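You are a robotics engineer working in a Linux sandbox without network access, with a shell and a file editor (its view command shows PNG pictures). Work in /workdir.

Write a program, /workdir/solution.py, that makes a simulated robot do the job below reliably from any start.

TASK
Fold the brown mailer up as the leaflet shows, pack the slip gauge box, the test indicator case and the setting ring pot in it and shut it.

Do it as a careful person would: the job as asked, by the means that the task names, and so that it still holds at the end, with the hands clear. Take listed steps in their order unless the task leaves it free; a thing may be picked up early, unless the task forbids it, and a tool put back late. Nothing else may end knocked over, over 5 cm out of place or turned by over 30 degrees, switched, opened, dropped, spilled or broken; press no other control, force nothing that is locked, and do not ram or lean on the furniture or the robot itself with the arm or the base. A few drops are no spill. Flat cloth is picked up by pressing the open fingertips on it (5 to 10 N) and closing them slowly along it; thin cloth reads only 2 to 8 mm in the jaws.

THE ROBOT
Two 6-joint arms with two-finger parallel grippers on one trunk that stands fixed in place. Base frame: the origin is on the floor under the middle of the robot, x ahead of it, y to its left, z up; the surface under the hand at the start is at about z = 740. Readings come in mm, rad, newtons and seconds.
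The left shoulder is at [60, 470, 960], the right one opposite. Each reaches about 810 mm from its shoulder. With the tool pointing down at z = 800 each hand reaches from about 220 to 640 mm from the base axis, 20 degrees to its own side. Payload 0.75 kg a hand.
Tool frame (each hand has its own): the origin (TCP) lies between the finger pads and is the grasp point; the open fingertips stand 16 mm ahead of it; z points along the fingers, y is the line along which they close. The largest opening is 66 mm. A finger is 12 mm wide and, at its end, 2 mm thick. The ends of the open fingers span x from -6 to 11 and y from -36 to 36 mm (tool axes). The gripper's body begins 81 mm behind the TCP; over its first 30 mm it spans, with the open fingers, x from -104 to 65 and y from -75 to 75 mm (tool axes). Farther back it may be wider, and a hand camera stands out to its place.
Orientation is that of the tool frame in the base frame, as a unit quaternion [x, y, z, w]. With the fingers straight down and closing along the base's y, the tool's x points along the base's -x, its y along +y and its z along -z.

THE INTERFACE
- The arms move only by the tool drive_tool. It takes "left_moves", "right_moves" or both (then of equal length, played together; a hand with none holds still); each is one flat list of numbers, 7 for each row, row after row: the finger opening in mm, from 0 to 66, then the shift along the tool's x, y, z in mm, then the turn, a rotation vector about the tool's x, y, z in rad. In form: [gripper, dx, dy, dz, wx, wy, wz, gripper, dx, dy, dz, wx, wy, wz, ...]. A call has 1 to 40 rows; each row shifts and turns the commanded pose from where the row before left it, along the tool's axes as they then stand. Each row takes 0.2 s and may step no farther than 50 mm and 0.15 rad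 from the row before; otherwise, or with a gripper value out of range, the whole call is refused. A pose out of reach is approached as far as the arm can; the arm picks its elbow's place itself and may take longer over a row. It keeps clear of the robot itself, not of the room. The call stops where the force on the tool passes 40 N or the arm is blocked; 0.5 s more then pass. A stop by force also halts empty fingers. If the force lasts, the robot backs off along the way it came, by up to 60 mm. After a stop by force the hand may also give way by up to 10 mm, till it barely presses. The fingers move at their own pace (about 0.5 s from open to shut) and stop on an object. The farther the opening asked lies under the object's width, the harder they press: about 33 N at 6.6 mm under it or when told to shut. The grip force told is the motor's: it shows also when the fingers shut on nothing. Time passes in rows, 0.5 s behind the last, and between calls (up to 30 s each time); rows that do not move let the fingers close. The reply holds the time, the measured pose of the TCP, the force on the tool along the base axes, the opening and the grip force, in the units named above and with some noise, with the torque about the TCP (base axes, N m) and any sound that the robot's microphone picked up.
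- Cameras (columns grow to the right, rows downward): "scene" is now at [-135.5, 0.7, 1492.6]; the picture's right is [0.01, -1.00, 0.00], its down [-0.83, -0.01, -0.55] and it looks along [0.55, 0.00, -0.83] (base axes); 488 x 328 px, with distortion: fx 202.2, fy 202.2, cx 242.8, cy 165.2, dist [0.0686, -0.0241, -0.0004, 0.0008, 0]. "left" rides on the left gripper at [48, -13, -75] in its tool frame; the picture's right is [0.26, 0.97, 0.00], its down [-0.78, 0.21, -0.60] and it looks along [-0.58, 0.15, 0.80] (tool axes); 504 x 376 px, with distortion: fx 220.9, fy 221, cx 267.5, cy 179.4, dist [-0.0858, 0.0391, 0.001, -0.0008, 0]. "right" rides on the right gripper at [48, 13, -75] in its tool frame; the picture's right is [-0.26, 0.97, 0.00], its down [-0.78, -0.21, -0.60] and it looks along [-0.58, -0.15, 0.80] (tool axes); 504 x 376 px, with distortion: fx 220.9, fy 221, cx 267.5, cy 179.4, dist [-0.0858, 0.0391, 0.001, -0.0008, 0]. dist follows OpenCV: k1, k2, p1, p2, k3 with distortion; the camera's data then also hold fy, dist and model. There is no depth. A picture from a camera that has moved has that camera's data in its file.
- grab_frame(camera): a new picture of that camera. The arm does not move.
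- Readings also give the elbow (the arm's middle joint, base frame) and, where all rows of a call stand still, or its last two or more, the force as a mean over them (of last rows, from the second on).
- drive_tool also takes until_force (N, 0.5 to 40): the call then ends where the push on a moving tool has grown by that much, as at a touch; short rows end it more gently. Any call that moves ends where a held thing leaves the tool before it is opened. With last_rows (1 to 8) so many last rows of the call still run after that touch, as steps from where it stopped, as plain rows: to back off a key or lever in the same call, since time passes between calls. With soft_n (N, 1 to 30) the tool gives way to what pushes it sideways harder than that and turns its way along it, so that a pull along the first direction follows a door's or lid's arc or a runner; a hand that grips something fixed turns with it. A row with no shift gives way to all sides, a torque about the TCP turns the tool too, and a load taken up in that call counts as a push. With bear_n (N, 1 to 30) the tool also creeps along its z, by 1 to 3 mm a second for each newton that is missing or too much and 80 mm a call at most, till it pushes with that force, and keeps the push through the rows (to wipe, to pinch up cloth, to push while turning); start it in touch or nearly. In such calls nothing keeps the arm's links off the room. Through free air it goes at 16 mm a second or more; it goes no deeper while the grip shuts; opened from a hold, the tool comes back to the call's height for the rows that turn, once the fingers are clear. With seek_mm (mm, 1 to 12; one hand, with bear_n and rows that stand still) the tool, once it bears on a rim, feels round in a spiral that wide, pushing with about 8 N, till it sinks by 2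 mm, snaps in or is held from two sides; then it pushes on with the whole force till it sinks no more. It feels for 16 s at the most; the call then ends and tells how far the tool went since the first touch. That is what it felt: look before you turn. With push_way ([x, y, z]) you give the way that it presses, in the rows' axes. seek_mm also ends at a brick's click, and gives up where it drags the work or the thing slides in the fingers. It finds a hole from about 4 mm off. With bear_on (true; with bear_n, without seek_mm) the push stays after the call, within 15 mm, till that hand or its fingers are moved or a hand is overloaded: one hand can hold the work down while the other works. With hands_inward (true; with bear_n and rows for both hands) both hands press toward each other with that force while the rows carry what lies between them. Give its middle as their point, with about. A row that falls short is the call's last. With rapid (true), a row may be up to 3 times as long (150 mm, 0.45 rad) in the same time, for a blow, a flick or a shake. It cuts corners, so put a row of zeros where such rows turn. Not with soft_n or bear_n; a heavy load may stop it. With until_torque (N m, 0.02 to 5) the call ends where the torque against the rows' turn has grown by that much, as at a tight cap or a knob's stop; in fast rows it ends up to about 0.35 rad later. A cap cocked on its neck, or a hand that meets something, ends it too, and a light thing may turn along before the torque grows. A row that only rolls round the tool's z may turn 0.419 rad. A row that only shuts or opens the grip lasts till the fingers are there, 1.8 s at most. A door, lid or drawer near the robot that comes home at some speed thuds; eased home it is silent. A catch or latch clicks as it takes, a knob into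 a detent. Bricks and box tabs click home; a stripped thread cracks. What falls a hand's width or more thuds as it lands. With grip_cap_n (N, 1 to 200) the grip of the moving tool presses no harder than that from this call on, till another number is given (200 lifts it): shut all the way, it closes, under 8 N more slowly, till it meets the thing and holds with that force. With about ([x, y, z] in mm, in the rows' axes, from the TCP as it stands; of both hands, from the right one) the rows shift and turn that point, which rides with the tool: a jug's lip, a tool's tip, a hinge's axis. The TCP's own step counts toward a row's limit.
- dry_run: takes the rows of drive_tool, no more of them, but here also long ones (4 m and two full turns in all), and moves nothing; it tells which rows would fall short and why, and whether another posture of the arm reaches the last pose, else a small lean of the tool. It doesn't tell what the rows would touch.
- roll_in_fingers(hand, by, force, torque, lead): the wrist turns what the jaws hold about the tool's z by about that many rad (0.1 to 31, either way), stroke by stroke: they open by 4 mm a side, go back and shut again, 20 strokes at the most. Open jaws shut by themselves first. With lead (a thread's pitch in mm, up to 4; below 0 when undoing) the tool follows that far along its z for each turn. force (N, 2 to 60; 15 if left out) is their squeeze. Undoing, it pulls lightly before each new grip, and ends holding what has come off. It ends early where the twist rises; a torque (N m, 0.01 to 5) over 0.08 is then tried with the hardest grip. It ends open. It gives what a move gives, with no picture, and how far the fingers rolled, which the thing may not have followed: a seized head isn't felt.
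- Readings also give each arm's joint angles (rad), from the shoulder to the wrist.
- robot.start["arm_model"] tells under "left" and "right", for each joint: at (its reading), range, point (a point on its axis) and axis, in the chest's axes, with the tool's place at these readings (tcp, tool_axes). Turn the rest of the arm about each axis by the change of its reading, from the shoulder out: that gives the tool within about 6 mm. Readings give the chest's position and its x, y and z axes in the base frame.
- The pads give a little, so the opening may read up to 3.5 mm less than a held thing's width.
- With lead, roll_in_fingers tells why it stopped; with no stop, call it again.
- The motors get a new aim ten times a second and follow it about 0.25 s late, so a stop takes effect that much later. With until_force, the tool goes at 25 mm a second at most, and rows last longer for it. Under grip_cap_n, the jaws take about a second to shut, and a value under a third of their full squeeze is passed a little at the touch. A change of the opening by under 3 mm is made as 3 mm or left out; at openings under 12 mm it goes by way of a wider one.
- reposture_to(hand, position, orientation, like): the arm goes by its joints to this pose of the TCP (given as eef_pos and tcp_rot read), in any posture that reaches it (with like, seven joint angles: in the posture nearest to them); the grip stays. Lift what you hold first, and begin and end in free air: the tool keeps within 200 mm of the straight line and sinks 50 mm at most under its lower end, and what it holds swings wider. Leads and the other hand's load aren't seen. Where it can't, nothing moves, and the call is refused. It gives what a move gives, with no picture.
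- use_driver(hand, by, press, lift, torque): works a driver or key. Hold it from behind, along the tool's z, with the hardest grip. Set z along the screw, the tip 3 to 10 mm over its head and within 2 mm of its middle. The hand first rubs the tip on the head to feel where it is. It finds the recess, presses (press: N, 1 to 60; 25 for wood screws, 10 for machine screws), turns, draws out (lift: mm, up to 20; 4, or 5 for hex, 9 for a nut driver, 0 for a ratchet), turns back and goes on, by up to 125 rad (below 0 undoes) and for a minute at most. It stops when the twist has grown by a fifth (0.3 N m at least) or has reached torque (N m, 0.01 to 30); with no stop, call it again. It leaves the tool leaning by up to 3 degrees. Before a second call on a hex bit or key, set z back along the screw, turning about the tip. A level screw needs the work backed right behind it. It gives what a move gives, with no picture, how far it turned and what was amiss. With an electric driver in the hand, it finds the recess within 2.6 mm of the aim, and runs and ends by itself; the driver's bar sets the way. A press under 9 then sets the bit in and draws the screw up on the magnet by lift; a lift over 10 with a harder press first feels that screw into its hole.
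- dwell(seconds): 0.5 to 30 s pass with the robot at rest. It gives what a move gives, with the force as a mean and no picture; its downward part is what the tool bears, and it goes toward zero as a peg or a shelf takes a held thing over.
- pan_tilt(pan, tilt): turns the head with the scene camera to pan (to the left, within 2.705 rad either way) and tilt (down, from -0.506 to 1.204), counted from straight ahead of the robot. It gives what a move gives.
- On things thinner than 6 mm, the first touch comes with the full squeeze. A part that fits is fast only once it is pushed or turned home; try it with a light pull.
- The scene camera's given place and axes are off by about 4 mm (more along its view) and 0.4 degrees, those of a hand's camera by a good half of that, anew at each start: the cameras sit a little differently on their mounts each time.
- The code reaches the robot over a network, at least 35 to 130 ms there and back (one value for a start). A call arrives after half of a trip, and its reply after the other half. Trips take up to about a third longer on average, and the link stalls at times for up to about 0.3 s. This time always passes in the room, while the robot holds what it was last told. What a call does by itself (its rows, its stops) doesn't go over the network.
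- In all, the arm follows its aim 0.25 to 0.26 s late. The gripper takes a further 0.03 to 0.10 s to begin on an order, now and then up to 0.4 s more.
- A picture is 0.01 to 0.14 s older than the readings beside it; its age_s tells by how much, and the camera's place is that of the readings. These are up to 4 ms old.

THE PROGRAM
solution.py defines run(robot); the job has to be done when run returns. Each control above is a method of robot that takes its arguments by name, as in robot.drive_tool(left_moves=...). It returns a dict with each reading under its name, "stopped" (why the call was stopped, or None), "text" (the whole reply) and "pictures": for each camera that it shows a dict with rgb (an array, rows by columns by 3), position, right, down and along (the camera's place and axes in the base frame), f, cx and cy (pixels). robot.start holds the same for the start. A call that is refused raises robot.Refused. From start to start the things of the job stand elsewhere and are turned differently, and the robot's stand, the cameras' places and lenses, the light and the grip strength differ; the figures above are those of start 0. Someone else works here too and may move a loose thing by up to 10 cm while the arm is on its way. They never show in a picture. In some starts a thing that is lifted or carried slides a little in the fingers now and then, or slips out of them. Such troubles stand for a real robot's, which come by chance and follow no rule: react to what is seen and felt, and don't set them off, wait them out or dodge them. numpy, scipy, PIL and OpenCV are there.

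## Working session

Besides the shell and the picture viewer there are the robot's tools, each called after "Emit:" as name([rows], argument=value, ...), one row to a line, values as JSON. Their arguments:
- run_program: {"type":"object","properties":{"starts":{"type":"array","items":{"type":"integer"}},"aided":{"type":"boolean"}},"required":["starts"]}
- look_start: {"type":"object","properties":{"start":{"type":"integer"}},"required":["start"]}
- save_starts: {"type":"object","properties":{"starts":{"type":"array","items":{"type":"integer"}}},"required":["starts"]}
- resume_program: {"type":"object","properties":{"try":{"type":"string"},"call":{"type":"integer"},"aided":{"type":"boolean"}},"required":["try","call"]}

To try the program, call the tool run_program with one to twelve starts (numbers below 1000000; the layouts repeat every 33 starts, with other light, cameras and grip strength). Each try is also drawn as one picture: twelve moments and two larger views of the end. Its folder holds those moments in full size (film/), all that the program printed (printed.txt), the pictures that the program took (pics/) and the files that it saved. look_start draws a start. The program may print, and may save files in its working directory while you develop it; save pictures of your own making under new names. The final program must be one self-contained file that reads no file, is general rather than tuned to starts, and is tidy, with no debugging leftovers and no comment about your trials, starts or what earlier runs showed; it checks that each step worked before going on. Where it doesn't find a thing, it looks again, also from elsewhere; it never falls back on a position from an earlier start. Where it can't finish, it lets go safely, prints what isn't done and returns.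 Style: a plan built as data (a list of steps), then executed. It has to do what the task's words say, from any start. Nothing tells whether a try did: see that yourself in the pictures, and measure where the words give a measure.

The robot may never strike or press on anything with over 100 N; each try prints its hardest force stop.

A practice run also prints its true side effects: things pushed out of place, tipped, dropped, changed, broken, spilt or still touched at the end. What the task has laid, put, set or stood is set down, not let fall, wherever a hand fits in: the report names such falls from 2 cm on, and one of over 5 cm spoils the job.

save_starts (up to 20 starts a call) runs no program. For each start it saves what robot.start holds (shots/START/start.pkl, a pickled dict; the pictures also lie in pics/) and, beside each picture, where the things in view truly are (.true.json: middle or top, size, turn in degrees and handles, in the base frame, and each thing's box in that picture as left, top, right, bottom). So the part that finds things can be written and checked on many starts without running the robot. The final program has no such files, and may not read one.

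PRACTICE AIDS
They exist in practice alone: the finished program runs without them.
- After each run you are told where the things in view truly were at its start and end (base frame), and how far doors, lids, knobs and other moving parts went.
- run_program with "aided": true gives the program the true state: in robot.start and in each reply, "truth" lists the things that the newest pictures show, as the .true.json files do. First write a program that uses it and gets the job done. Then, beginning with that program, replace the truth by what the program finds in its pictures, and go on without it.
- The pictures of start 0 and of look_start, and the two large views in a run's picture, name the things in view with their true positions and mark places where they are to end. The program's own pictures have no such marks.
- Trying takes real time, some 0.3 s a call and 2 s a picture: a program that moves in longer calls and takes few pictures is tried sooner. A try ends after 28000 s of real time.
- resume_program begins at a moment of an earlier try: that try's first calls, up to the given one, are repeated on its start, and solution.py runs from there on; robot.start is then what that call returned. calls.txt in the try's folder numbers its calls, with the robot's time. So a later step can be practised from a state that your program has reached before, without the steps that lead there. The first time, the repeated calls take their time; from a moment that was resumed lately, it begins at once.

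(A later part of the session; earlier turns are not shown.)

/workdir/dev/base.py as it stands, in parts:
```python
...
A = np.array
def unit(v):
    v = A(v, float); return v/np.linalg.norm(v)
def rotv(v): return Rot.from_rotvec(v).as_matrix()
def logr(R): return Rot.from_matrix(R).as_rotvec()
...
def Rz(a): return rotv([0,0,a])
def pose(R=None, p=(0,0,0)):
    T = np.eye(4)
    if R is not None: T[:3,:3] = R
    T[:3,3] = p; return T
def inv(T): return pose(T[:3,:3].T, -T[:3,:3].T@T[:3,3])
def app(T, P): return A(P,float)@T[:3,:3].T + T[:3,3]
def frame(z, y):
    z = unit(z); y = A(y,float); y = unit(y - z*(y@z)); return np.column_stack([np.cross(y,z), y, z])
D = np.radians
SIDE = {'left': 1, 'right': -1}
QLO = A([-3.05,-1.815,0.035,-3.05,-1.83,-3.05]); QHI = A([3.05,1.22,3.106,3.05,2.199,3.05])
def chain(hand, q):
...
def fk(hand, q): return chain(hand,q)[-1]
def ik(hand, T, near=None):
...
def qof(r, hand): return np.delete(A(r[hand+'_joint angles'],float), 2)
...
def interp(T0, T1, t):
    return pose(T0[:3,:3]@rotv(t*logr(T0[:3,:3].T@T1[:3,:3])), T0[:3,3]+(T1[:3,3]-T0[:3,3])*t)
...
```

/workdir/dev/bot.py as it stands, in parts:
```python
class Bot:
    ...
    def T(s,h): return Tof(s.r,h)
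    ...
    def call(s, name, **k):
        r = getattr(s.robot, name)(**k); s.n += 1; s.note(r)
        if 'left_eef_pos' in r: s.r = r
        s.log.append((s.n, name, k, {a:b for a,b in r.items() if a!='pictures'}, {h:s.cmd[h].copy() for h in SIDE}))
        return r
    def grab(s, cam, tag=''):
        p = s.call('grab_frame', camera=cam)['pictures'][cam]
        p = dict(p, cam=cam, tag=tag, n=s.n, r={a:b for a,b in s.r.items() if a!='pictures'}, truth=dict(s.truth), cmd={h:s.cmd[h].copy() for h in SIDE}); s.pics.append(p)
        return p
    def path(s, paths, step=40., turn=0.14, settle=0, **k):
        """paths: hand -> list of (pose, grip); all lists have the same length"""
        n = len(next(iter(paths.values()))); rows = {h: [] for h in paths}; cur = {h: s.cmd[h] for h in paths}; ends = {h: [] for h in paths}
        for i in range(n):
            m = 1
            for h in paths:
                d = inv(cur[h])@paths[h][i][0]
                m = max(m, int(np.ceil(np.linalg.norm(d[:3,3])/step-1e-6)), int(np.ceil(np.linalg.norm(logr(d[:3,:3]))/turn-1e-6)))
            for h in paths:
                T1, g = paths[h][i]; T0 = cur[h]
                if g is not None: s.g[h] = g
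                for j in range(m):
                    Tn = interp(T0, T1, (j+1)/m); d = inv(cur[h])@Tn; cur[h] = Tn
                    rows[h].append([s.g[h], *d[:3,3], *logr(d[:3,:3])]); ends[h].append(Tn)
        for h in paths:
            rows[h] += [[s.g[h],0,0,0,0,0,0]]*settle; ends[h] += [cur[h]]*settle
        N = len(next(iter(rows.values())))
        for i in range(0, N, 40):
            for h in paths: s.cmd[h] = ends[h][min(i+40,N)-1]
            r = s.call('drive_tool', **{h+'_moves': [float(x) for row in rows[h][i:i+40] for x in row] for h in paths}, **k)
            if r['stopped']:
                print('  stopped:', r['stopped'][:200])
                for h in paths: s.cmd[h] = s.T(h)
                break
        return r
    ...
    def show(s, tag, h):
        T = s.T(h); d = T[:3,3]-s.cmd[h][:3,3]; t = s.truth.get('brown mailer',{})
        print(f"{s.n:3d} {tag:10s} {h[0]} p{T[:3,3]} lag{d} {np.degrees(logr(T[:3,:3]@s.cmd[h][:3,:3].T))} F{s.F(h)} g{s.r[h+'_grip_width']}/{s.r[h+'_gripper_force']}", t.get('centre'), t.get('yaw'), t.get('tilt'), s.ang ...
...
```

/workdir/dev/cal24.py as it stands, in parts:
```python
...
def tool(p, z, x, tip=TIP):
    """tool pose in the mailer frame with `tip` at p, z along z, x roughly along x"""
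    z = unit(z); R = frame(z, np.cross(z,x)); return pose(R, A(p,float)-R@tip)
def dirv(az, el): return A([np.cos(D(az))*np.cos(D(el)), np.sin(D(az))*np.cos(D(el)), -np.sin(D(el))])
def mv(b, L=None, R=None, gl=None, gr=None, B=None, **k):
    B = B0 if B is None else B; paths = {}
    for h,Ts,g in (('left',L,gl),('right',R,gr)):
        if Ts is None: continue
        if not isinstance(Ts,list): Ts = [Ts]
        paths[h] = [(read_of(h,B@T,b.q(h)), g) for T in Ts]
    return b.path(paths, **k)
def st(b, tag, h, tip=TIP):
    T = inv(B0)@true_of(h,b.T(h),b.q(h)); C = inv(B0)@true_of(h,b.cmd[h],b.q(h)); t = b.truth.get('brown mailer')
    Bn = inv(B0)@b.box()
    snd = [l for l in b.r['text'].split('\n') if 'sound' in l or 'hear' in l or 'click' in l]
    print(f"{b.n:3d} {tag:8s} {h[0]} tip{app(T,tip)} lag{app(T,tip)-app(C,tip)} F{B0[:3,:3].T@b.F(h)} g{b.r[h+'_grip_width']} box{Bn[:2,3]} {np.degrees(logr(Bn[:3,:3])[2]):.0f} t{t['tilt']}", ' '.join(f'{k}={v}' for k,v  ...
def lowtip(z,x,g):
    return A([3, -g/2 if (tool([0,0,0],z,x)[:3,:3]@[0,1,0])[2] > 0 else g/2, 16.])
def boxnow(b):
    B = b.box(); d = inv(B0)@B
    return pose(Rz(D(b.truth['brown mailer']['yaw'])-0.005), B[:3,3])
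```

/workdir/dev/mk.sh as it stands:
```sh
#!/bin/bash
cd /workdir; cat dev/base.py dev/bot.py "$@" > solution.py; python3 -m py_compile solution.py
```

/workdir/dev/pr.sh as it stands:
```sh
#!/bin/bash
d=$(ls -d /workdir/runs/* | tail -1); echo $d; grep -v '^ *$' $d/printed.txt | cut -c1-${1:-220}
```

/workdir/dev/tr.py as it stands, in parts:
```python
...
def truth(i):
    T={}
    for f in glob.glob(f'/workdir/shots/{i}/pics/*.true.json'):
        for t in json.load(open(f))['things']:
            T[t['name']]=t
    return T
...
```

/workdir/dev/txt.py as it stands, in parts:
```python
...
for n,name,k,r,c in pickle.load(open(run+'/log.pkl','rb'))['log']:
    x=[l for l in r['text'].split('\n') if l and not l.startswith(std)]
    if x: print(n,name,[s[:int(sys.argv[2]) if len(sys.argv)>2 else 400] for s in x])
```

```bash
cd /workdir; python3 - <<'E'
s=open('dev/bot.py').read()
s=s.replace("""            if r['stopped']:
""","""            for l in r['text'].split('\\n'):
                if 'out of reach' in l:
                    print('  SHORT:', l[:4], l[l.find('row'):][:200]); s.cmd[l.split()[0]] = s.T(l.split()[0])
            if r['stopped']:
""")
open('dev/bot.py','w').write(s)
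E
cat > dev/e3.py <<'E'
def main(b):
    Lz = dirv(-20,62); Lx = [0,-1,0]
    z = dirv(180,76); x = [0,-1,0]; g = 45; low = lowtip(z,x,g)
    mv(b, tool([-60,25,120],Lz,Lx), tool([170,80,120],z,x,low), 0, g)
    mv(b, [tool([-60,25,15],Lz,Lx),tool([-60,25,-12],Lz,Lx)], None, 0, settle=3); st(b,'pre','left')
    R = lambda r,th,zz=z,tip=low: tool([95+r*np.cos(D(th)),76,1.5+r*np.sin(D(th))],zz,x,tip)
    for top in (45,92):
        mv(b, None, [R(70,30),R(62,8)], None, g, settle=2); b.grab('right'); B = boxnow(b)
        mv(b, None, R(55,-3), B=B, settle=2); st(b,'down','right',low)
        mv(b, None, R(41,1), B=B, step=4, settle=2); st(b,'push','right',low)
        for a0 in range(0,min(top,70),15):
            mv(b, None, [R(42,a) for a in range(a0+3,a0+16,3)], B=B, settle=1); st(b,f'a{a0+15}','right',low)
        b.grab('right')
        if top>50:
            mv(b, None, [R(45,78),R(35,85),R(35,100)], B=B, step=3, settle=1); st(b,f'100','right',low)
            b.grab('right')
            mv(b, None, [R(35,80),R(60,50)], B=B, step=3, settle=1); st(b,f'back','right',low)
            mv(b, None, R(110,55), B=B); st(b,f'off','right',low)
        else:
            mv(b, None, R(90,40), B=B); st(b,f'off','right',low)
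        b.call('dwell',seconds=5); st(b,f'5s','right',low); b.grab('right')
E
dev/mk.sh dev/cal24.py dev/e3.py
```

```text
(no output)
```

Emit:
run_program(starts=[24], aided=true)

```text
start 24: the program ran to its end; ended at 50 s after 29 calls; force stops 0; side effects: parcel is still touched; picture: runs/011_start24/film.png
truly, at the start (base frame, mm): brown mailer middle [348.0, -96.0, 741.0], turned -87.0 degrees; slip gauge box middle [553.0, 241.0, 754.0], turned -89.0 degrees; brown mailer inside top [352.0, -96.0, 743.0], turned -87.0 degrees; test indicator case middle [473.0, 246.0, 754.0], turned -98.0 degrees; setting ring pot middle [395.0, 250.0, 754.0], turned -93.0 degrees; outgoing tray middle [473.0, 246.0, 747.0], turned -93.0 degrees; red banana plug middle [552.0, 345.0, 746.0], turned -90.0 degrees; red banana plug middle [552.0, 385.0, 746.0], turned -90.0 degrees; yellow banana plug middle [552.0, 430.0, 746.0], turned -90.0 degrees; brown mailer front wall middle [265.0, -99.0, 741.0], turned to 0.0 degrees (shut 90.0, open 0.0); brown mailer left front ear middle [261.0, 20.0, 741.0], turned to -0.0 degrees (shut 90.0, open 0.0); brown mailer left outer wall middle [342.0, 29.0, 741.0], turned to -0.0 degrees (shut 90.0, open 0.0); brown mailer left inner wall middle [340.0, 88.0, 741.0], turned to 0.0 degrees (shut 90.0, open 0.0); brown mailer left wall top middle [341.0, 59.0, 741.0], turned to 0.0 degrees (shut 90.0, open 0.0); brown mailer right front ear middle [272.0, -219.0, 741.0], turned to -0.0 degrees (shut 90.0, open 0.0); brown mailer back wall middle [431.0, -92.0, 741.0], turned to -0.0 degrees (shut 90.0, open 0.0)
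truly, at the end (base frame, mm): brown mailer middle [354.0, -101.0, 741.0], turned -86.0 degrees; slip gauge box middle [553.0, 241.0, 754.0], turned -89.0 degrees; brown mailer inside top [358.0, -101.0, 743.0], turned -86.0 degrees; test indicator case middle [473.0, 246.0, 754.0], turned -98.0 degrees; setting ring pot middle [395.0, 250.0, 754.0], turned -93.0 degrees; brown mailer left outer wall middle [344.0, 24.0, 742.0], turned to 0.0 degrees (shut 90.0, open 0.0); brown mailer left back ear middle [426.0, 24.0, 742.0], turned to 0.0 degrees (shut 90.0, open 0.0); brown mailer back wall middle [437.0, -95.0, 741.0], turned to 0.0 degrees (shut 90.0, open 0.0); brown mailer left wall top middle [342.0, 53.0, 742.0], turned to -0.0 degrees (shut 90.0, open 0.0); brown mailer right back ear middle [444.0, -214.0, 742.0], turned to 1.3 degrees (shut 90.0, open 0.0); brown mailer left inner wall middle [340.0, 83.0, 742.0], turned to -0.0 degrees (shut 90.0, open 0.0); brown mailer left front ear middle [263.0, 12.0, 742.0], turned to -0.0 degrees (shut 90.0, open 0.0); brown mailer right outer wall middle [363.0, -226.0, 742.0], turned to 0.0 degrees (shut 90.0, open 0.0); brown mailer right wall top middle [365.0, -256.0, 742.0], turned to -0.0 degrees (shut 90.0, open 0.0); brown mailer front wall middle [271.0, -107.0, 742.0], turned to 0.0 degrees (shut 90.0, open 0.0); brown mailer right inner wall middle [368.0, -285.0, 742.0], turned to -0.0 degrees (shut 90.0, open 0.0)
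truly, parts that move: brown mailer front wall turns from 90 (shut) to 0 (open) degrees: 0 at the start, 0 to 0 on the way, 0 at the end; brown mailer left front ear turns from 90 (shut) to 0 (open) degrees: -0 at the start, -0 to -0 on the way, -0 at the end; brown mailer left outer wall turns from 90 (shut) to 0 (open) degrees: -0 at the start, -0 to -0 on the way, 0 at the end; brown mailer left inner wall turns from 90 (shut) to 0 (open) degrees: 0 at the start, 0 to 0 on the way, -0 at the end; brown mailer left wall top turns from 90 (shut) to 0 (open) degrees: 0 at the start, 0 to 0 on the way, -0 at the end; brown mailer right front ear turns from 90 (shut) to 0 (open) degrees: -0 at the start, -0 to -0 on the way, -0 at the end; brown mailer back wall turns from 90 (shut) to 0 (open) degrees: -0 at the start, -0 to -0 on the way, 0 at the end; brown mailer right back ear turns from 90 (shut) to 0 (open) degrees: 0 at the start, 0 to 2.3 on the way, 1.3 at the end
```

```bash
cd /workdir; dev/pr.sh; dev/mont.py - 4 0.7
```

```text
/workdir/runs/011_start24
  2 pre      l tip[-56.6  29.6   2.4] lag[ 3.4  4.6 14.4] F[-7.  -4.3 13.6] g0.0 box[3.4 1.8] 0 t0  
  5 down     r tip[151.7  76.7   2.1] lag[-1.6 -1.2  3.5] F[ 0.8 -1.4  1.3] g44.9 box[3.4 1.8] 0 t0  
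  6 push     r tip[149.6  81.2   3.2] lag[10.2  3.4  1. ] F[ 5.9 -3.1  1.1] g46.0 box[4.4 2.8] 0 t0 rbe=0.8 
  7 a15      r tip[138.7  72.6   4.5] lag[-0.3 -5.2 -7.9] F[-0.4  0.1 -1.1] g44.9 box[4.4 2.8] 0 t0 rbe=0.3 
  8 a30      r tip[136.1  71.9  12.2] lag[  1.4  -6.  -10.3] F[ 0.4  0.2 -2.7] g44.9 box[4.4 2.8] 0 t0 rbe=0.3 
  9 a45      r tip[129.   71.8  21.3] lag[ 0.9 -6.  -9.9] F[ 0.6 -0.  -2.2] g44.9 box[4.4 2.8] 0 t0 rbe=0.3 
 11 off      r tip[164.   76.9  52.9] lag[-3.3 -1.  -6.5] F[-1.5  3.5 -1.7] g44.9 box[4.4 2.8] 0 t0 rbe=0.3 
 12 5s       r tip[164.4  76.   53.4] lag[-3.  -1.9 -6. ] F[-1.1  2.7 -1.9] g44.9 box[4.4 2.8] 0 t0 rbe=0.3 
 16 down     r tip[152.6  75.8   1.1] lag[-1.8 -3.1  2.5] F[ 0.6 -2.3  1.1] g44.9 box[4.4 2.8] 0 t0 rbe=0.3 
 17 push     r tip[149.4  81.6   3.1] lag[9.  2.8 0.9] F[ 5.9 -3.8  1.1] g46.0 box[5.6 5.7] 1 t0 rbe=2.3 
 18 a15      r tip[149.8  77.7   3.4] lag[ 9.8 -1.2 -9. ] F[ 4.1  0.9 -2.3] g45.6 box[5.6 5.7] 1 t0 rbe=2.0 
 19 a30      r tip[136.6  72.5  12.6] lag[ 0.8 -6.3 -9.9] F[-0.1 -0.3 -2.1] g44.9 box[5.6 5.7] 1 t0 rbe=1.3 
 20 a45      r tip[130.4  73.2  21.4] lag[ 1.3 -5.6 -9.8] F[-0.4 -0.2 -2.7] g44.9 box[5.6 5.7] 1 t0 rbe=1.3 
 21 a60      r tip[121.5  73.9  28. ] lag[ 1.1 -4.9 -9.9] F[ 0.4  0.1 -3.4] g44.9 box[5.6 5.7] 1 t0 rbe=1.3 
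 22 a75      r tip[111.8  74.3  34. ] lag[ 1.5 -4.6 -8.1] F[ 0.9 -0.6 -1.9] g44.9 box[5.6 5.7] 1 t0 rbe=1.3 
 24 100      r tip[91.9 78.6 38.8] lag[-1.5 -0.2  2.9] F[ 1.6 -3.   0.4] g44.9 box[5.6 5.7] 1 t0 rbe=1.3 
 26 back     r tip[135.5  76.9  40.8] lag[-2.5 -1.9 -6.7] F[-1.4  2.8 -1.6] g44.9 box[5.6 5.7] 1 t0 rbe=1.3 
 27 off      r tip[159.7  78.3  85.3] lag[-2.8 -0.5 -6.3] F[-1.7  3.  -1.2] g44.9 box[5.6 5.7] 1 t0 rbe=1.3 
 28 5s       r tip[159.9  77.7  85.8] lag[-2.6 -1.2 -5.8] F[-1.3  2.8 -1.5] g44.9 box[5.6 5.7] 1 t0 rbe=1.3 
```

```bash
cd /workdir; cat > /tmp/c.py <<'E'
exec(open('/workdir/dev/base.py').read())
import glob
np.set_printoptions(precision=1)
for run in ('007','011'):
  L=pickle.load(open(glob.glob(f'/workdir/runs/{run}*/log.pkl')[0],'rb'))['log']
  prev={}
  for n,name,k,r,c in L:
    if name!='drive_tool': continue
    for h in SIDE:
        q=qof(r,h); qc=ik(h,c[h],q)
        if h+'_moves' in k and h in prev and (n<40 or (n>50 and n<66)):
            rows=A(k[h+'_moves']).reshape(-1,7); rows=rows[np.abs(rows[:,1:]).sum(1)>0]
            last=ik(h,c[h]@inv(pose(rotv(rows[-1,4:]),rows[-1,1:4])),q)
            print(n,h[0],''.join('+' if a>0.001 else '-' if a<-0.001 else '0' for a in qc-last),(1000*(q-qc)).round().astype(int),(1000*(q-prev[h])).round().astype(int), np.round(q[1],1))
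        prev[h]=q
E
python3 /tmp/c.py
```

```text
Traceback (most recent call last):
  File "/tmp/c.py", line 13, in <module>
    last=ik(h,c[h]@inv(pose(rotv(rows[-1,4:]),rows[-1,1:4])),q)
                                 ~~~~^^^^^^^
IndexError: index -1 is out of bounds for axis 0 with size 0
```

```bash
cd /workdir; sed -i "s/            last=ik/            if not len(rows): continue\n            last=ik/" /tmp/c.py; python3 /tmp/c.py
```

```text
3 r -+++-+ [ 3 -1 -3  3  2 -3] [-120  -26  520    9 -471  337] 0.3
5 r +-++-- [ 0 13 -7 -5  2  6] [  186  -114   426  -103  -639 -1074] 0.2
7 r ++--++ [-1  1 -9 -2  7 -9] [  196   724 -1206  -286   904   796] 0.9
9 r 0-+--- [ -3  24 -11   1   8   2] [   3 -383  579 -130 -197 -471] 0.6
11 r --++-- [-2  8 -2 -1 -1 -6] [-298 -325  655  264 -621  -58] 0.2
13 r -+-++- [ 2 -6  9  2 -5  5] [ -257   311  -408   105    71 -1036] 0.5
15 r --++++ [ -1  13  -7  12  -1 -11] [-183 -433  357  422  184  -37] 0.1
17 r ++--+- [-1 -2 -6  4  4 -1] [ 281  605 -942 -201  473 -159] 0.7
19 r ++--++ [ 0  7 -1  3 -1 -6] [ 396 -213  422 -408 -140 1801] 0.5
21 r -+++-- [ 1 -7 -5  3  2  1] [ -384   -66   348   602  -611 -1427] 0.4
23 r ++-0++ [ -2  -1  -6   5   5 -10] [ 137  422 -946 -267  742 1438] 0.9
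25 r --++++ [ -2  23 -11   4   0  -5] [-175 -319  375  325    9  260] 0.5
27 r ++--++ [ -3   4 -14   6   8  -4] [  70  381 -674 -327  281  173] 0.9
29 r --++-- [  2  22 -10   1   8   4] [ -30 -407  735  163 -489 -871] 0.5
31 r +-+--- [ -1  20 -28   5  17  -3] [  224   396  -625  -590   396 -1749] 0.9
33 r --++-+ [  0  25 -11   4   9  -7] [-582 -351  705  905 -295 1758] 0.6
35 r ++--++ [ 2 -9  6  1 -5 -4] [  733   105    87 -1036  -178  1373] 0.7
37 r -+-++- [-1 -2  1  7  1  1] [ -679    -7  -441   752   421 -2196] 0.7
39 r ++--++ [ 2 -1 -1  1  3  1] [ 800   87   14 -707  132  927] 0.7
51 l +-+-+- [ -3  28 -12  -2   8   1] [ 173 -157  290 -509  166 -120] 0.6
53 l -+-++- [ -1  -5   3 -14   2   4] [ -440   -48  -332  1094   364 -1782] 0.6
55 l +0+--- [-3  0 -6 -7  4  7] [ 227   55   82 -634 -270 -374] 0.6
57 l ++--++ [ -39  -46   52   30  -28 -147] [ 265  160  -44 -293  -68 1095] 0.8
59 l -+-++- [  -6  193 -392  -46  257  -74] [-391  382 -940  702  640 -267] 1.2
61 l -+-++- [  48  196 -425 -128  282  268] [ -83   32  -42  141  -70 -550] 1.2
63 l --+--+ [  62   44 -108 -149  144  273] [ -14 -365  787  -47 -413 1623] 0.8
65 l +0+--+ [  44  193 -389  -16  386   11] [ 282  105 -281 -656  115 -159] 1.0
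2 l 0+-+-- [ -2 -21 -11  -9  16   6] [  -5  207   27  113 -225 -171] 0.9
3 r -+++-- [-1 -8 -9 11 15 -6] [  32  220   58   82 -272  -91] 0.6
5 r ++-+-- [-1 -9  5 14  5 -9] [  5  33   0  11 -30  -9] 0.6
6 r ++--++ [-28  -7   9  10   0 -16] [  3   7 -23 -16   9  35] 0.6
7 r +---++ [  2  16   4  12  -2 -10] [30  0 -7 -7 21 19] 0.6
8 r +---++ [ -2  20   7  16  -3 -10] [  5 -14  -7  -7  24  23] 0.6
9 r +---++ [-2 20  8 17 -3 -7] [ 14 -12 -15 -10  23  30] 0.6
11 r --+-+- [ 3 20 -5 16 -5  0] [ -78 -101   52   -5   51  -63] 0.5
14 r -+++-- [ 4 -8 -4 13  6 -6] [  26   87    5   36 -107  -35] 0.6
16 r ++-+-- [ 2 -8  7 14  5 -6] [  0  35  -5   9 -19  -9] 0.6
17 r ++--++ [-24  -6   8  10   3 -15] [  3   7 -26 -16  12  33] 0.6
18 r +---++ [-23  17   7  11   0 -15] [ 2  0 -2 -8 19 14] 0.6
19 r +---++ [  0  19   9  16  -4 -10] [ 32 -16  -9  -6  21  27] 0.6
20 r +---++ [-2 19  8 17 -3 -8] [ 12 -12 -17 -10  25  29] 0.6
21 r +0--++ [-2 19  7 15 -2 -8] [ 17  -4 -23 -12  21  30] 0.6
22 r ++--++ [-2 14  8 14 -3 -7] [ 20  -1 -24  -9  15  30] 0.6
24 r ++--++ [-2 -7  2 12  0 -6] [ 33  14 -46  -7   0  38] 0.6
26 r --+0+- [ 5 18 -5  9 -2 -1] [-82 -54  93  12  -1 -96] 0.5
27 r --+-+- [ 1 19 -5 13 -5  1] [ -56 -112   17  -16  101  -14] 0.4
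```

```bash
cd /workdir; cat > dev/e4.py <<'E'
def main(b):
    rng = np.random.default_rng(2)
    down = frame([0,0,-1],[0,1,0])
    for h,y in (('left',200),('right',-250)):
        T = pose(down,[360,y,950]); r = b.call('reposture_to', hand=h, position=T[:3,3].tolist(), orientation=Rot.from_matrix(down).as_quat().tolist()); b.cmd[h] = T
        print(r['time_s'], r['text'][-300:]); b.show('rep',h)
    for i in range(9):
        Q = {}
        for h in SIDE:
            while True:
                s = SIDE[h]; tip = A([rng.uniform(300,500), s*rng.uniform(110,330), rng.uniform(850,900)])
                az = np.arctan2(tip[1]-470*s, tip[0]-60)
                T = pose(rotv(rng.normal(0,0.3,3)*[1,1,0])@Rz(az+rng.uniform(-1.3,1.3))@down, tip); q = ik(h,T)
                if q is None or (q<QLO+0.2).any() or (q>QHI-0.2).any() or q[2]<0.5 or q[4]<0.5 or T[2,2]>-0.7 or abs(chain(h,q)[4][1,3])<120: continue
                if i%2 and q[1]<0.6: continue
                Q[h] = q; break
        b.path({h:[(fk(h,Q[h]),66)] for h in SIDE}); b.log[-1][2]['mark'] = 'far'
        sg = {h: rng.choice([-1,1],6) for h in SIDE}
        for j in range(4):
            if j==2: sg = {h: rng.choice([-1,1],6) for h in SIDE}
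            else: sg = {h: -sg[h] for h in SIDE}
            n = (2,6)[i%2]
            P = {h: [(fk(h,Q[h]+sg[h]*0.05*(k+1)/n),66) for k in range(n)] for h in SIDE}; Q = {h: Q[h]+sg[h]*0.05 for h in SIDE}
            b.path(P); b.log[-1][2]['mark'] = sg
            if j==3:
                b.call('dwell',seconds=1); b.log[-1][2]['mark'] = 'w1'
                b.call('dwell',seconds=5); b.log[-1][2]['mark'] = 'w5'
    # the stand, by dry runs
    h = 'right'
    for R,name in ((down,'closing y, block ahead'),(Rz(np.pi/2)@down,'closing x')):
      for z in (760,800,850):
        T = pose(R,[340,-150,z]); P = pose(R,[100,-150,z])
        d1 = inv(b.cmd[h])@T; d2 = inv(T)@P
        r = b.call('dry_run', right_moves=[66,*d1[:3,3],*logr(d1[:3,:3]),66,*d2[:3,3],0,0,0]); print(name,z,r['text'][:200])
E
dev/mk.sh dev/e4.py
cat > /tmp/c.py <<'E'
exec(open('/workdir/dev/base.py').read())
import glob,sys
def grav(h,q):
    Ts=chain(h,q); s=SIDE[h]
    ms=[0,0.79,0.32,0.41,0.11,0.85]
    cs=[Ts[0][:3,3],app(Ts[1],[20,0,200]),app(Ts[2],[0,0,105]),app(Ts[3],[0,0,50]),app(Ts[4],[0,0,45]),app(Ts[5],[-15,0,-100])]
    ax=[-s*Ts[0][:3,2],Ts[1][:3,1],Ts[2][:3,1],-s*Ts[3][:3,2],Ts[4][:3,1],-s*Ts[5][:3,2]]
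    return A([sum(np.cross((cs[j]-Ts[i][:3,3])/1000,[0,0,-9.81*ms[j]])@ax[i] for j in range(i,6)) for i in range(6)])
for run in sorted(glob.glob('/workdir/runs/*'))[-2:]:
  L=pickle.load(open(run+'/log.pkl','rb'))['log']
  for h in SIDE:
    S,G,Y,W=[],[],[],[]; last=None
    for n,name,k,r,c in L:
        if 'mark' not in k: continue
        q=qof(r,h); lag=1000*(q-ik(h,c[h],q))
        if isinstance(k['mark'],dict): S.append(k['mark'][h]); G.append(grav(h,q)); Y.append(lag); last=lag*k['mark'][h]; sg=k['mark'][h]
        elif k['mark'][0]=='w': W.append(lag*sg-last)
    S,G,Y=A(S),A(G),A(Y); print(run[-12:],h,'creep',np.mean(W[0::2],0),np.mean(W[1::2],0))
    for j in range(6):
        X=np.c_[np.ones(len(S)),S[:,j]]; x0=np.linalg.lstsq(X,Y[:,j])[0]; e0=np.std(Y[:,j]-X@x0)
        X=np.c_[X,G[:,j],S[:,j]*np.abs(G[:,j])]; x=np.linalg.lstsq(X,Y[:,j],rcond=1e-6)[0]
        print('  ',j,x0,round(e0,1),'| with load',np.round(x,2).tolist(),round(np.std(Y[:,j]-X@x),1),'G',G[:,j].min().round(1),G[:,j].max().round(1))
E
```

```text
(no output)
```

Emit:
run_program(starts=[24,5], aided=true)

```text
start 24: the program ran to its end; ended at 150 s after 71 calls; force stops 0; side effects: none; picture: runs/012_start24/film.png
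truly, at the start (base frame, mm): brown mailer middle [348.0, -96.0, 741.0], turned -87.0 degrees; slip gauge box middle [553.0, 241.0, 754.0], turned -89.0 degrees; brown mailer inside top [352.0, -96.0, 743.0], turned -87.0 degrees; test indicator case middle [473.0, 246.0, 754.0], turned -98.0 degrees; setting ring pot middle [395.0, 250.0, 754.0], turned -93.0 degrees; outgoing tray middle [473.0, 246.0, 747.0], turned -93.0 degrees; red banana plug middle [552.0, 345.0, 746.0], turned -90.0 degrees; red banana plug middle [552.0, 385.0, 746.0], turned -90.0 degrees; yellow banana plug middle [552.0, 430.0, 746.0], turned -90.0 degrees; brown mailer front wall middle [265.0, -99.0, 741.0], turned to 0.0 degrees (shut 90.0, open 0.0); brown mailer left front ear middle [261.0, 20.0, 741.0], turned to -0.0 degrees (shut 90.0, open 0.0); brown mailer left outer wall middle [342.0, 29.0, 741.0], turned to -0.0 degrees (shut 90.0, open 0.0); brown mailer left inner wall middle [340.0, 88.0, 741.0], turned to 0.0 degrees (shut 90.0, open 0.0); brown mailer left wall top middle [341.0, 59.0, 741.0], turned to 0.0 degrees (shut 90.0, open 0.0); brown mailer right front ear middle [272.0, -219.0, 741.0], turned to -0.0 degrees (shut 90.0, open 0.0); brown mailer back wall middle [431.0, -92.0, 741.0], turned to -0.0 degrees (shut 90.0, open 0.0)
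truly, at the end (base frame, mm): brown mailer middle [348.0, -96.0, 741.0], turned -87.0 degrees; slip gauge box middle [553.0, 241.0, 754.0], turned -89.0 degrees; brown mailer inside top [352.0, -96.0, 743.0], turned -87.0 degrees; test indicator case middle [473.0, 246.0, 754.0], turned -98.0 degrees; setting ring pot middle [395.0, 250.0, 754.0], turned -93.0 degrees; brown mailer right back ear middle [435.0, -212.0, 741.0], turned to 0.0 degrees (shut 90.0, open 0.0); outgoing tray middle [473.0, 246.0, 747.0], turned -93.0 degrees; brown mailer right wall top middle [355.0, -250.0, 741.0], turned to 0.0 degrees (shut 90.0, open 0.0); brown mailer right lid wing middle [518.0, -194.0, 741.0], turned to 0.0 degrees (shut 90.0, open 0.0); brown mailer right outer wall middle [353.0, -221.0, 741.0], turned to -0.0 degrees (shut 90.0, open 0.0); brown mailer right inner wall middle [356.0, -280.0, 741.0], turned to 0.0 degrees (shut 90.0, open 0.0); red banana plug middle [552.0, 345.0, 746.0], turned -90.0 degrees; red banana plug middle [552.0, 385.0, 746.0], turned -90.0 degrees; brown mailer back wall middle [431.0, -92.0, 741.0], turned to -0.0 degrees (shut 90.0, open 0.0); yellow banana plug middle [552.0, 430.0, 746.0], turned -90.0 degrees; brown mailer lid middle [512.0, -88.0, 741.0], turned to -0.0 degrees (shut 90.0, open 0.0)
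truly, parts that move: brown mailer front wall turns from 90 (shut) to 0 (open) degrees: 0 at the start, 0 to 0 on the way, 0 at the end; brown mailer left front ear turns from 90 (shut) to 0 (open) degrees: -0 at the start, -0 to -0 on the way, -0 at the end; brown mailer left outer wall turns from 90 (shut) to 0 (open) degrees: -0 at the start, -0 to -0 on the way, -0 at the end; brown mailer left inner wall turns from 90 (shut) to 0 (open) degrees: 0 at the start, 0 to 0 on the way, 0 at the end; brown mailer left wall top turns from 90 (shut) to 0 (open) degrees: 0 at the start, 0 to 0 on the way, 0 at the end; brown mailer right front ear turns from 90 (shut) to 0 (open) degrees: -0 at the start, -0 to -0 on the way, -0 at the end; brown mailer back wall turns from 90 (shut) to 0 (open) degrees: -0 at the start, -0 to -0 on the way, -0 at the end; brown mailer left back ear turns from 90 (shut) to 0 (open) degrees: 0 at the start, 0 to 0 on the way, 0 at the end

start 5: the program ran to its end; ended at 147 s after 71 calls; force stops 0; side effects: none; picture: runs/012_start5/film.png
truly, at the start (base frame, mm): brown mailer middle [403.0, -304.0, 741.0], turned -82.0 degrees; slip gauge box middle [395.0, 57.0, 754.0], turned 97.0 degrees; brown mailer inside top [407.0, -303.0, 743.0], turned -82.0 degrees; test indicator case middle [475.0, 61.0, 754.0], turned 88.0 degrees; setting ring pot middle [553.0, 65.0, 754.0], turned 93.0 degrees; brown mailer back wall middle [485.0, -293.0, 741.0], turned to -0.0 degrees (shut 90.0, open 0.0); brown mailer right outer wall middle [420.0, -428.0, 741.0], turned to -0.0 degrees (shut 90.0, open 0.0); brown mailer right back ear middle [500.0, -411.0, 741.0], turned to 0.0 degrees (shut 90.0, open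 0.0); brown mailer front wall middle [321.0, -315.0, 741.0], turned to 0.0 degrees (shut 90.0, open 0.0); brown mailer right wall top middle [424.0, -457.0, 741.0], turned to 0.0 degrees (shut 90.0, open 0.0); brown mailer right front ear middle [338.0, -434.0, 741.0], turned to -0.0 degrees (shut 90.0, open 0.0); brown mailer right inner wall middle [428.0, -486.0, 741.0], turned to 0.0 degrees (shut 90.0, open 0.0); brown mailer lid middle [566.0, -282.0, 741.0], turned to -0.0 degrees (shut 90.0, open 0.0); brown mailer right lid wing middle [582.0, -387.0, 741.0], turned to 0.0 degrees (shut 90.0, open 0.0); brown mailer left outer wall middle [386.0, -180.0, 741.0], turned to -0.0 degrees (shut 90.0, open 0.0); brown mailer left back ear middle [468.0, -174.0, 741.0], turned to 0.0 degrees (shut 90.0, open 0.0)
truly, at the end (base frame, mm): brown mailer middle [403.0, -304.0, 741.0], turned -82.0 degrees; slip gauge box middle [395.0, 57.0, 754.0], turned 97.0 degrees; brown mailer inside top [407.0, -303.0, 743.0], turned -82.0 degrees; test indicator case middle [475.0, 61.0, 754.0], turned 88.0 degrees; setting ring pot middle [553.0, 65.0, 754.0], turned 93.0 degrees; brown mailer back wall middle [485.0, -293.0, 741.0], turned to -0.0 degrees (shut 90.0, open 0.0); brown mailer left back ear middle [468.0, -174.0, 741.0], turned to 0.0 degrees (shut 90.0, open 0.0); brown mailer left outer wall middle [386.0, -180.0, 741.0], turned to -0.0 degrees (shut 90.0, open 0.0); red banana plug middle [552.0, 235.0, 746.0], turned -90.0 degrees; brown mailer left wall top middle [382.0, -151.0, 741.0], turned to 0.0 degrees (shut 90.0, open 0.0); brown mailer lid middle [566.0, -282.0, 741.0], turned to -0.0 degrees (shut 90.0, open 0.0); brown mailer left lid wing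 middle [553.0, -176.0, 741.0], turned to 0.0 degrees (shut 90.0, open 0.0); red banana plug middle [552.0, 195.0, 746.0], turned -90.0 degrees; brown mailer left inner wall middle [378.0, -122.0, 741.0], turned to 0.0 degrees (shut 90.0, open 0.0); brown mailer front wall middle [321.0, -315.0, 741.0], turned to 0.0 degrees (shut 90.0, open 0.0); brown mailer left front ear middle [306.0, -197.0, 741.0], turned to -0.0 degrees (shut 90.0, open 0.0)
truly, parts that move: brown mailer back wall turns from 90 (shut) to 0 (open) degrees: -0 at the start, -0 to -0 on the way, -0 at the end; brown mailer right outer wall turns from 90 (shut) to 0 (open) degrees: -0 at the start, -0 to -0 on the way, -0 at the end; brown mailer right back ear turns from 90 (shut) to 0 (open) degrees: 0 at the start, 0 to 0 on the way, 0 at the end; brown mailer front wall turns from 90 (shut) to 0 (open) degrees: 0 at the start, 0 to 0 on the way, 0 at the end; brown mailer right wall top turns from 90 (shut) to 0 (open) degrees: 0 at the start, 0 to 0 on the way, 0 at the end; brown mailer right front ear turns from 90 (shut) to 0 (open) degrees: -0 at the start, -0 to -0 on the way, -0 at the end; brown mailer right inner wall turns from 90 (shut) to 0 (open) degrees: 0 at the start, 0 to 0 on the way, 0 at the end; brown mailer lid turns from 90 (shut) to 0 (open) degrees: -0 at the start, -0 to -0 on the way, -0 at the end
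```

```bash
cd /workdir; dev/pr.sh | grep -v '^\(left\|right\)_\|^chest\|^head'; python3 /tmp/c.py
```

```text
/workdir/runs/012_start5
1.7 0.04, 0.01, 0.0]
  1 rep        l p[359.3 200.7 938.6] lag[ -0.7   0.7 -11.4] [ 1.3  1.4 -0.1] F[ 3.3 -2.8  0.4] g66.1/0.1 [403.0, -304.0, 741.0] -82.0 0 {} 
2.9 03, 0.05, 0.04]
  2 rep        r p[ 359.8 -251.4  948.9] lag[-0.2 -1.4 -1.1] [-0.2  0.1  0.2] F[ 0.1 -0.2  1.4] g66.1/0.0 [403.0, -304.0, 741.0] -82.0 0 {} 
closing y, block ahead 760 right hand would fall short: row 2 (row 2: the arm would meet the robot's body; short by 138.0 mm and 0.0 rad; no clear posture reaches the last pose from here)
closing y, block ahead 800 right hand would fall short: row 2 (row 2: the arm would meet the robot's body; short by 98.0 mm and 0.0 rad; no clear posture reaches the last pose from here)
closing y, block ahead 850 right hand would fall short: row 2 (row 2: the arm would meet the robot's body; short by 89.0 mm and 0.0 rad; no clear posture reaches the last pose from here)
closing x 760 right hand would fall short: row 2 (row 2: the arm would meet the robot's body; short by 154.0 mm and 0.0 rad; no clear posture reaches the last pose from here)
closing x 800 right hand would fall short: row 2 (row 2: the arm would meet the robot's body; short by 134.0 mm and 0.0 rad; no clear posture reaches the last pose from here)
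closing x 850 right hand would fall short: row 2 (row 2: the arm would meet the robot's body; short by 112.0 mm and 0.0 rad; no clear posture reaches the last pose from here)
/012_start24 left creep [0.3 1.  1.3 0.9 1.6 0.2] [0.6 2.7 3.1 1.2 2.2 0. ]
   0 [ 1. -1.] 2.3 | with load [1.03, -0.97, 0.0, 0.0] 2.3 G 0.0 0.0
   1 [ 17.1 -14.4] 5.1 | with load [-6.05, -4.34, 2.95, -1.29] 2.4 G 4.6 9.1
   2 [10.4 -6.9] 3.7 | with load [23.14, -6.34, -3.53, -0.19] 3.6 G 3.2 4.0
   3 [-2.6 -3.7] 3.0 | with load [-1.74, -3.8, 9.84, 1.07] 2.0 G -0.5 0.3
   4 [-2.4 -4.2] 4.1 | with load [-1.37, -3.92, 9.71, -0.49] 3.8 G -0.4 0.1
   5 [ 0.7 -2.2] 3.7 | with load [0.39, -2.09, 38.18, -3.13] 3.4 G -0.1 0.1
/012_start24 right creep [0.  1.2 1.7 1.1 1.7 0.2] [0.2 3.  3.8 1.6 2.  0.3]
   0 [ 1.6 -1.9] 1.7 | with load [1.56, -1.92, 0.0, 0.0] 1.7 G 0.0 0.0
   1 [ 17.4 -13.1] 3.6 | with load [3.17, -6.65, 1.92, -0.87] 1.8 G 4.4 9.2
   2 [ 6.7 -6.8] 3.4 | with load [-7.07, -8.91, 3.88, 0.64] 3.1 G 2.9 4.2
   3 [-0.2 -4.6] 3.9 | with load [-0.15, -3.6, 10.33, -3.95] 2.6 G -0.4 0.5
   4 [ 1.2 -3.7] 3.9 | with load [1.84, -1.94, 6.37, -10.55] 3.6 G -0.3 0.3
   5 [ 2.4 -2.6] 3.0 | with load [1.62, -2.39, 62.17, -13.6] 2.4 G -0.0 0.1
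s/012_start5 left creep [0.  1.1 1.  0.3 0.9 0.2] [0.  2.8 2.7 0.3 1.6 0.2]
   0 [ 0.9 -1.4] 2.8 | with load [0.92, -1.36, 0.0, 0.0] 2.8 G 0.0 0.0
   1 [ 18.1 -13.5] 4.8 | with load [-1.56, -2.22, 2.5, -1.44] 2.8 G 4.6 9.1
   2 [ 8.5 -6. ] 4.2 | with load [18.93, 6.18, -2.91, -3.4] 4.1 G 3.2 4.0
   3 [-2.3 -3.2] 3.5 | with load [-1.5, -2.64, 9.26, -2.17] 2.7 G -0.5 0.3
   4 [-1.3 -3.9] 4.2 | with load [-0.48, -4.3, 8.55, 3.65] 3.9 G -0.4 0.1
   5 [ 0.7 -2.5] 3.1 | with load [0.55, -3.25, 22.41, 24.18] 3.0 G -0.1 0.1
s/012_start5 right creep [0.  0.9 0.6 0.7 1.  0.3] [0.3 2.3 2.1 1.2 2.2 0.2]
   0 [ 2.1 -2.4] 2.3 | with load [2.12, -2.42, 0.0, 0.0] 2.3 G 0.0 0.0
   1 [ 18.  -12.6] 3.9 | with load [4.34, -6.6, 1.84, -0.82] 2.5 G 4.4 9.2
   2 [ 6.4 -5.9] 4.1 | with load [-11.26, 0.99, 4.96, -1.86] 3.8 G 2.9 4.2
   3 [ 0.  -4.2] 4.2 | with load [0.07, -3.26, 12.03, -3.41] 2.5 G -0.4 0.5
   4 [ 1.9 -4.3] 3.9 | with load [1.99, -4.02, 0.57, -1.74] 3.9 G -0.3 0.3
   5 [ 2.3 -1.4] 3.5 | with load [1.66, -1.83, 50.71, 17.62] 3.2 G -0.0 0.1
```

```bash
cd /workdir
cat > dev/bot.py <<'E'
MASS = [0,0.79,0.32,0.41,0.11,0.85]; COM = [(0,0,0),(20,0,200),(0,0,105),(0,0,50),(0,0,45),(-15,0,-100)]
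def axes(h, Ts):
    s = SIDE[h]; return A([-s*Ts[0][:3,2],Ts[1][:3,1],Ts[2][:3,1],-s*Ts[3][:3,2],Ts[4][:3,1],-s*Ts[5][:3,2]])
def grav(h,q):
    Ts = chain(h,q); ax = axes(h,Ts); mc = A([m*app(T,c) for m,T,c in zip(MASS,Ts,COM)])
    M = np.cumsum(MASS[::-1])[::-1]; S = np.cumsum(mc[::-1],0)[::-1]-M[:,None]*A([T[:3,3] for T in Ts])
    return (np.cross(S/1000,[0,0,-9.81])*ax).sum(1)
def lag(h,q,s):
    G = grav(h,q)
    return (A([1.0,0,8,0,0,1.0])+A([0,2.3,0,10,8,40])*G - s*(A([1.7,5,6.4,3.8,4,2.2])+A([0,1.1,0,0,0,0])*np.abs(G)))/1000
TIP = A([3,0,16.])
def tool(p, z, x, tip=TIP):
    z = unit(z); R = frame(z, np.cross(z,x)); return pose(R, A(p,float)-R@tip)
def dirv(az, el): return A([np.cos(D(az))*np.cos(D(el)), np.sin(D(az))*np.cos(D(el)), -np.sin(D(el))])
def lowtip(z,x,g):
    return A([3, -g/2 if (tool([0,0,0],z,x)[:3,:3]@[0,1,0])[2] > 0 else g/2, 16.])
class Bot:
    def __init__(s, robot):
        s.robot = robot; s.r = robot.start; s.log = []; s.n = 0; s.off = OFF; s.B = B0
        s.g = {h: float(np.clip(s.r[h+'_grip_width'],0,66)) for h in SIDE}
        s.truth = {}; s.note(s.r); s.pics = []
        s.s = {h: np.zeros(6) for h in SIDE}; s.trim = {h: np.zeros(6) for h in SIDE}
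        s.qd = {h: s.q(h) for h in SIDE}; s.cmd = {h: fk(h,s.qd[h]-lag(h,s.qd[h],0)) for h in SIDE}
    def sync(s,h):
        T = s.cmd[h]; s.call('reposture_to', hand=h, position=T[:3,3].tolist(), orientation=Rot.from_matrix(T[:3,:3]).as_quat().tolist(), like=np.insert(s.q(h),2,0).tolist())
    def note(s, r):
        for t in r.get('truth') or []: s.truth[t['name'].replace('brown mailer ','')] = t
        s.fresh = [t['name'].replace('brown mailer ','') for t in r.get('truth') or []]
    def q(s,h):
        q = qof(s.r,h); T = fk(h,q); T[:3,3] = s.r[h+'_eef_pos']; q2 = ik(h,T,q)
        return q if q2 is None or np.abs(q2-q).max()>0.006 else q2
    def T(s,h): return fk(h,s.q(h)+s.off[h])
    def goal(s,h): return fk(h,s.qd[h]+s.off[h])
    def F(s,h): return A(s.r.get(h+'_mean force', s.r[h+'_wrist_force']))
    def call(s, name, **k):
        r = getattr(s.robot, name)(**k); s.n += 1; s.note(r)
        if 'left_eef_pos' in r: s.r = r
        s.log.append((s.n, name, k, {a:b for a,b in r.items() if a!='pictures'}, {h:s.cmd[h].copy() for h in SIDE}))
        return r
    def grab(s, cam, tag=''):
        p = s.call('grab_frame', camera=cam)['pictures'][cam]
        p = dict(p, cam=cam, tag=tag, n=s.n, r={a:b for a,b in s.r.items() if a!='pictures'}, truth=dict(s.truth), fresh=s.fresh); s.pics.append(p)
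        return p
    def mv(s, L=None, R=None, gl=None, gr=None, step=34., turn=0.11, settle=0, **k):
        paths = {h: [s.B@T for T in (Ts if isinstance(Ts,list) else [Ts])] for h,Ts in (('left',L),('right',R)) if Ts is not None}
        for h,g in (('left',gl),('right',gr)):
            if g is not None: s.g[h] = g
        n = max(len(p) for p in paths.values()); rows = {h: [] for h in paths}; cur = {h: s.goal(h) for h in paths}; ends = {h: [] for h in paths}
        for h in paths: paths[h] += [paths[h][-1]]*(n-len(paths[h]))
        for i in range(n):
            m = 1
            for h in paths:
                d = inv(cur[h])@paths[h][i]
                m = max(m, int(np.ceil(np.linalg.norm(d[:3,3])/step-1e-6)), int(np.ceil(np.linalg.norm(logr(d[:3,:3]))/turn-1e-6)))
            for h in paths:
                for j in range(m):
                    T = interp(cur[h], paths[h][i], (j+1)/m); q = ik(h,T,s.qd[h])
                    if q is None: raise RuntimeError('unreachable %s %s'%(h,T[:3,3]))
                    q = q-s.off[h]
                    if (q<QLO).any() or (q>QHI).any(): raise RuntimeError('limit %s %s'%(h,np.round(q,2).tolist()))
                    s.s[h] = np.clip(s.s[h]+(q-s.qd[h])/0.0007,-1,1); s.qd[h] = q
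                    Tc = fk(h, q-lag(h,q,s.s[h])+s.trim[h]); d = inv(s.cmd[h])@Tc; s.cmd[h] = Tc
                    rows[h].append([s.g[h], *d[:3,3], *logr(d[:3,:3])]); ends[h].append(Tc)
                cur[h] = paths[h][i]
        for h in paths:
            rows[h] += [[s.g[h],0,0,0,0,0,0]]*settle; ends[h] += [s.cmd[h]]*settle
        N = len(next(iter(rows.values())))
        for i in range(0, N, 40):
            for h in paths: s.cmd[h] = ends[h][min(i+40,N)-1]
            r = s.call('drive_tool', **{h+'_moves': [float(x) for row in rows[h][i:i+40] for x in row] for h in paths}, **k)
            for l in r['text'].split('\n'):
                if 'out of reach' in l: raise RuntimeError(l)
            if r['stopped']:
                print('  stopped:', r['stopped'][:200])
                for h in paths: s.qd[h] = s.q(h); s.cmd[h] = fk(h,s.qd[h]); s.s[h] *= 0
                break
        return r
    def learn(s,h,gain=1.0): s.trim[h] += gain*(s.qd[h]-s.q(h))
    def ang(s): return {''.join(w[0] for w in n.split())+('t' if n=='lid' else ''): (round(t['now']) if abs(t['now'])>5 else t['now']) for n,t in s.truth.items() if 'now' in t and abs(t['now'])>0.25 and n in s.fresh}
    def box(s):
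        t = s.truth['brown mailer']; return pose(Rz(D(t['yaw'])), [*t['centre'][:2], 740])
    def st(b, tag, h, tip=TIP):
        T = inv(b.B)@b.T(h); C = inv(b.B)@b.goal(h); t = b.truth.get('brown mailer'); Bn = inv(b.B)@b.box()
        snd = [l for l in b.r['text'].split('\n') if 'sound' in l or 'hear' in l or 'click' in l]
        print(f"{b.n:3d} {tag:7s} {h[0]} {app(T,tip)} e{app(T,tip)-app(C,tip)} F{b.B[:3,:3].T@b.F(h)} g{b.r[h+'_grip_width']} box{Bn[:2,3]} {np.degrees(logr(Bn[:3,:3])[2]):.0f} t{t['tilt']}", ' '.join(f'{k}={v}' for k,v in b.ang().items()), snd or '')
    def save(s): pickle.dump(dict(log=s.log, pics=s.pics), open('log.pkl','wb'))
def run(robot):
    b = Bot(robot)
    try: main(b)
    except RuntimeError as e: print('ERR',e)
    finally:
        b.save(); print('\n'*3+' '*2500)
E
cat > dev/cal24.py <<'E'
OFF = {'left': D(A([0,0.75,-1.09,-0.64,1.55,0.09])), 'right': D(A([0.52,0.12,-0.02,-1.1,-0.35,-2.35]))}
B0 = pose(Rz(D(-87.3)),[348,-95.7,740])
E
cat > dev/e3.py <<'E'
def main(b):
    b.sync('left'); b.sync('right')
    Lz = dirv(-20,62); Lx = [0,-1,0]
    z = dirv(180,78); x = [0,-1,0]; g = 45; low = lowtip(z,x,g)
    b.mv(tool([-60,25,120],Lz,Lx), tool([170,80,120],z,x,low), 0, g); b.st('far','left'); b.st('far','right',low)
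    b.mv([tool([-60,25,15],Lz,Lx),tool([-60,25,-10],Lz,Lx)], None, 0, settle=3); b.st('pre','left')
    R = lambda r,th,zz=z,tip=low: tool([95+r*np.cos(D(th)),76,1.5+r*np.sin(D(th))],zz,x,tip)
    for top in (45,92):
        b.mv(None, [R(70,30),R(57,15)], None, g); b.grab('right'); b.B = b.box(); b.st('above','right',low)
        b.mv(None, R(55,4), step=5); b.st('near','right',low); b.learn('right')
        b.mv(None, R(54.5,-3), step=3); b.st('down','right',low)
        b.mv(None, R(43,-2), step=4); b.st('push','right',low)
        for a0 in range(0,min(top,70),15):
            b.mv(None, [R(43,a) for a in range(a0+3,a0+16,3)]); b.st(f'a{a0+15}','right',low)
        b.grab('right')
        if top>50:
            b.mv(None, [R(48,78),R(35,85),R(35,100)], step=3, settle=1); b.st(f'100','right',low)
            b.grab('right')
            b.mv(None, [R(35,80),R(60,50)], step=3, settle=1); b.st(f'back','right',low)
            b.mv(None, R(110,55)); b.st(f'off','right',low)
        else:
            b.mv(None, R(90,40)); b.st(f'off','right',low)
        b.call('dwell',seconds=5); b.st(f'5s','right',low); b.grab('right')
E
dev/mk.sh dev/cal24.py dev/e3.py
```

```text
(no output)
```

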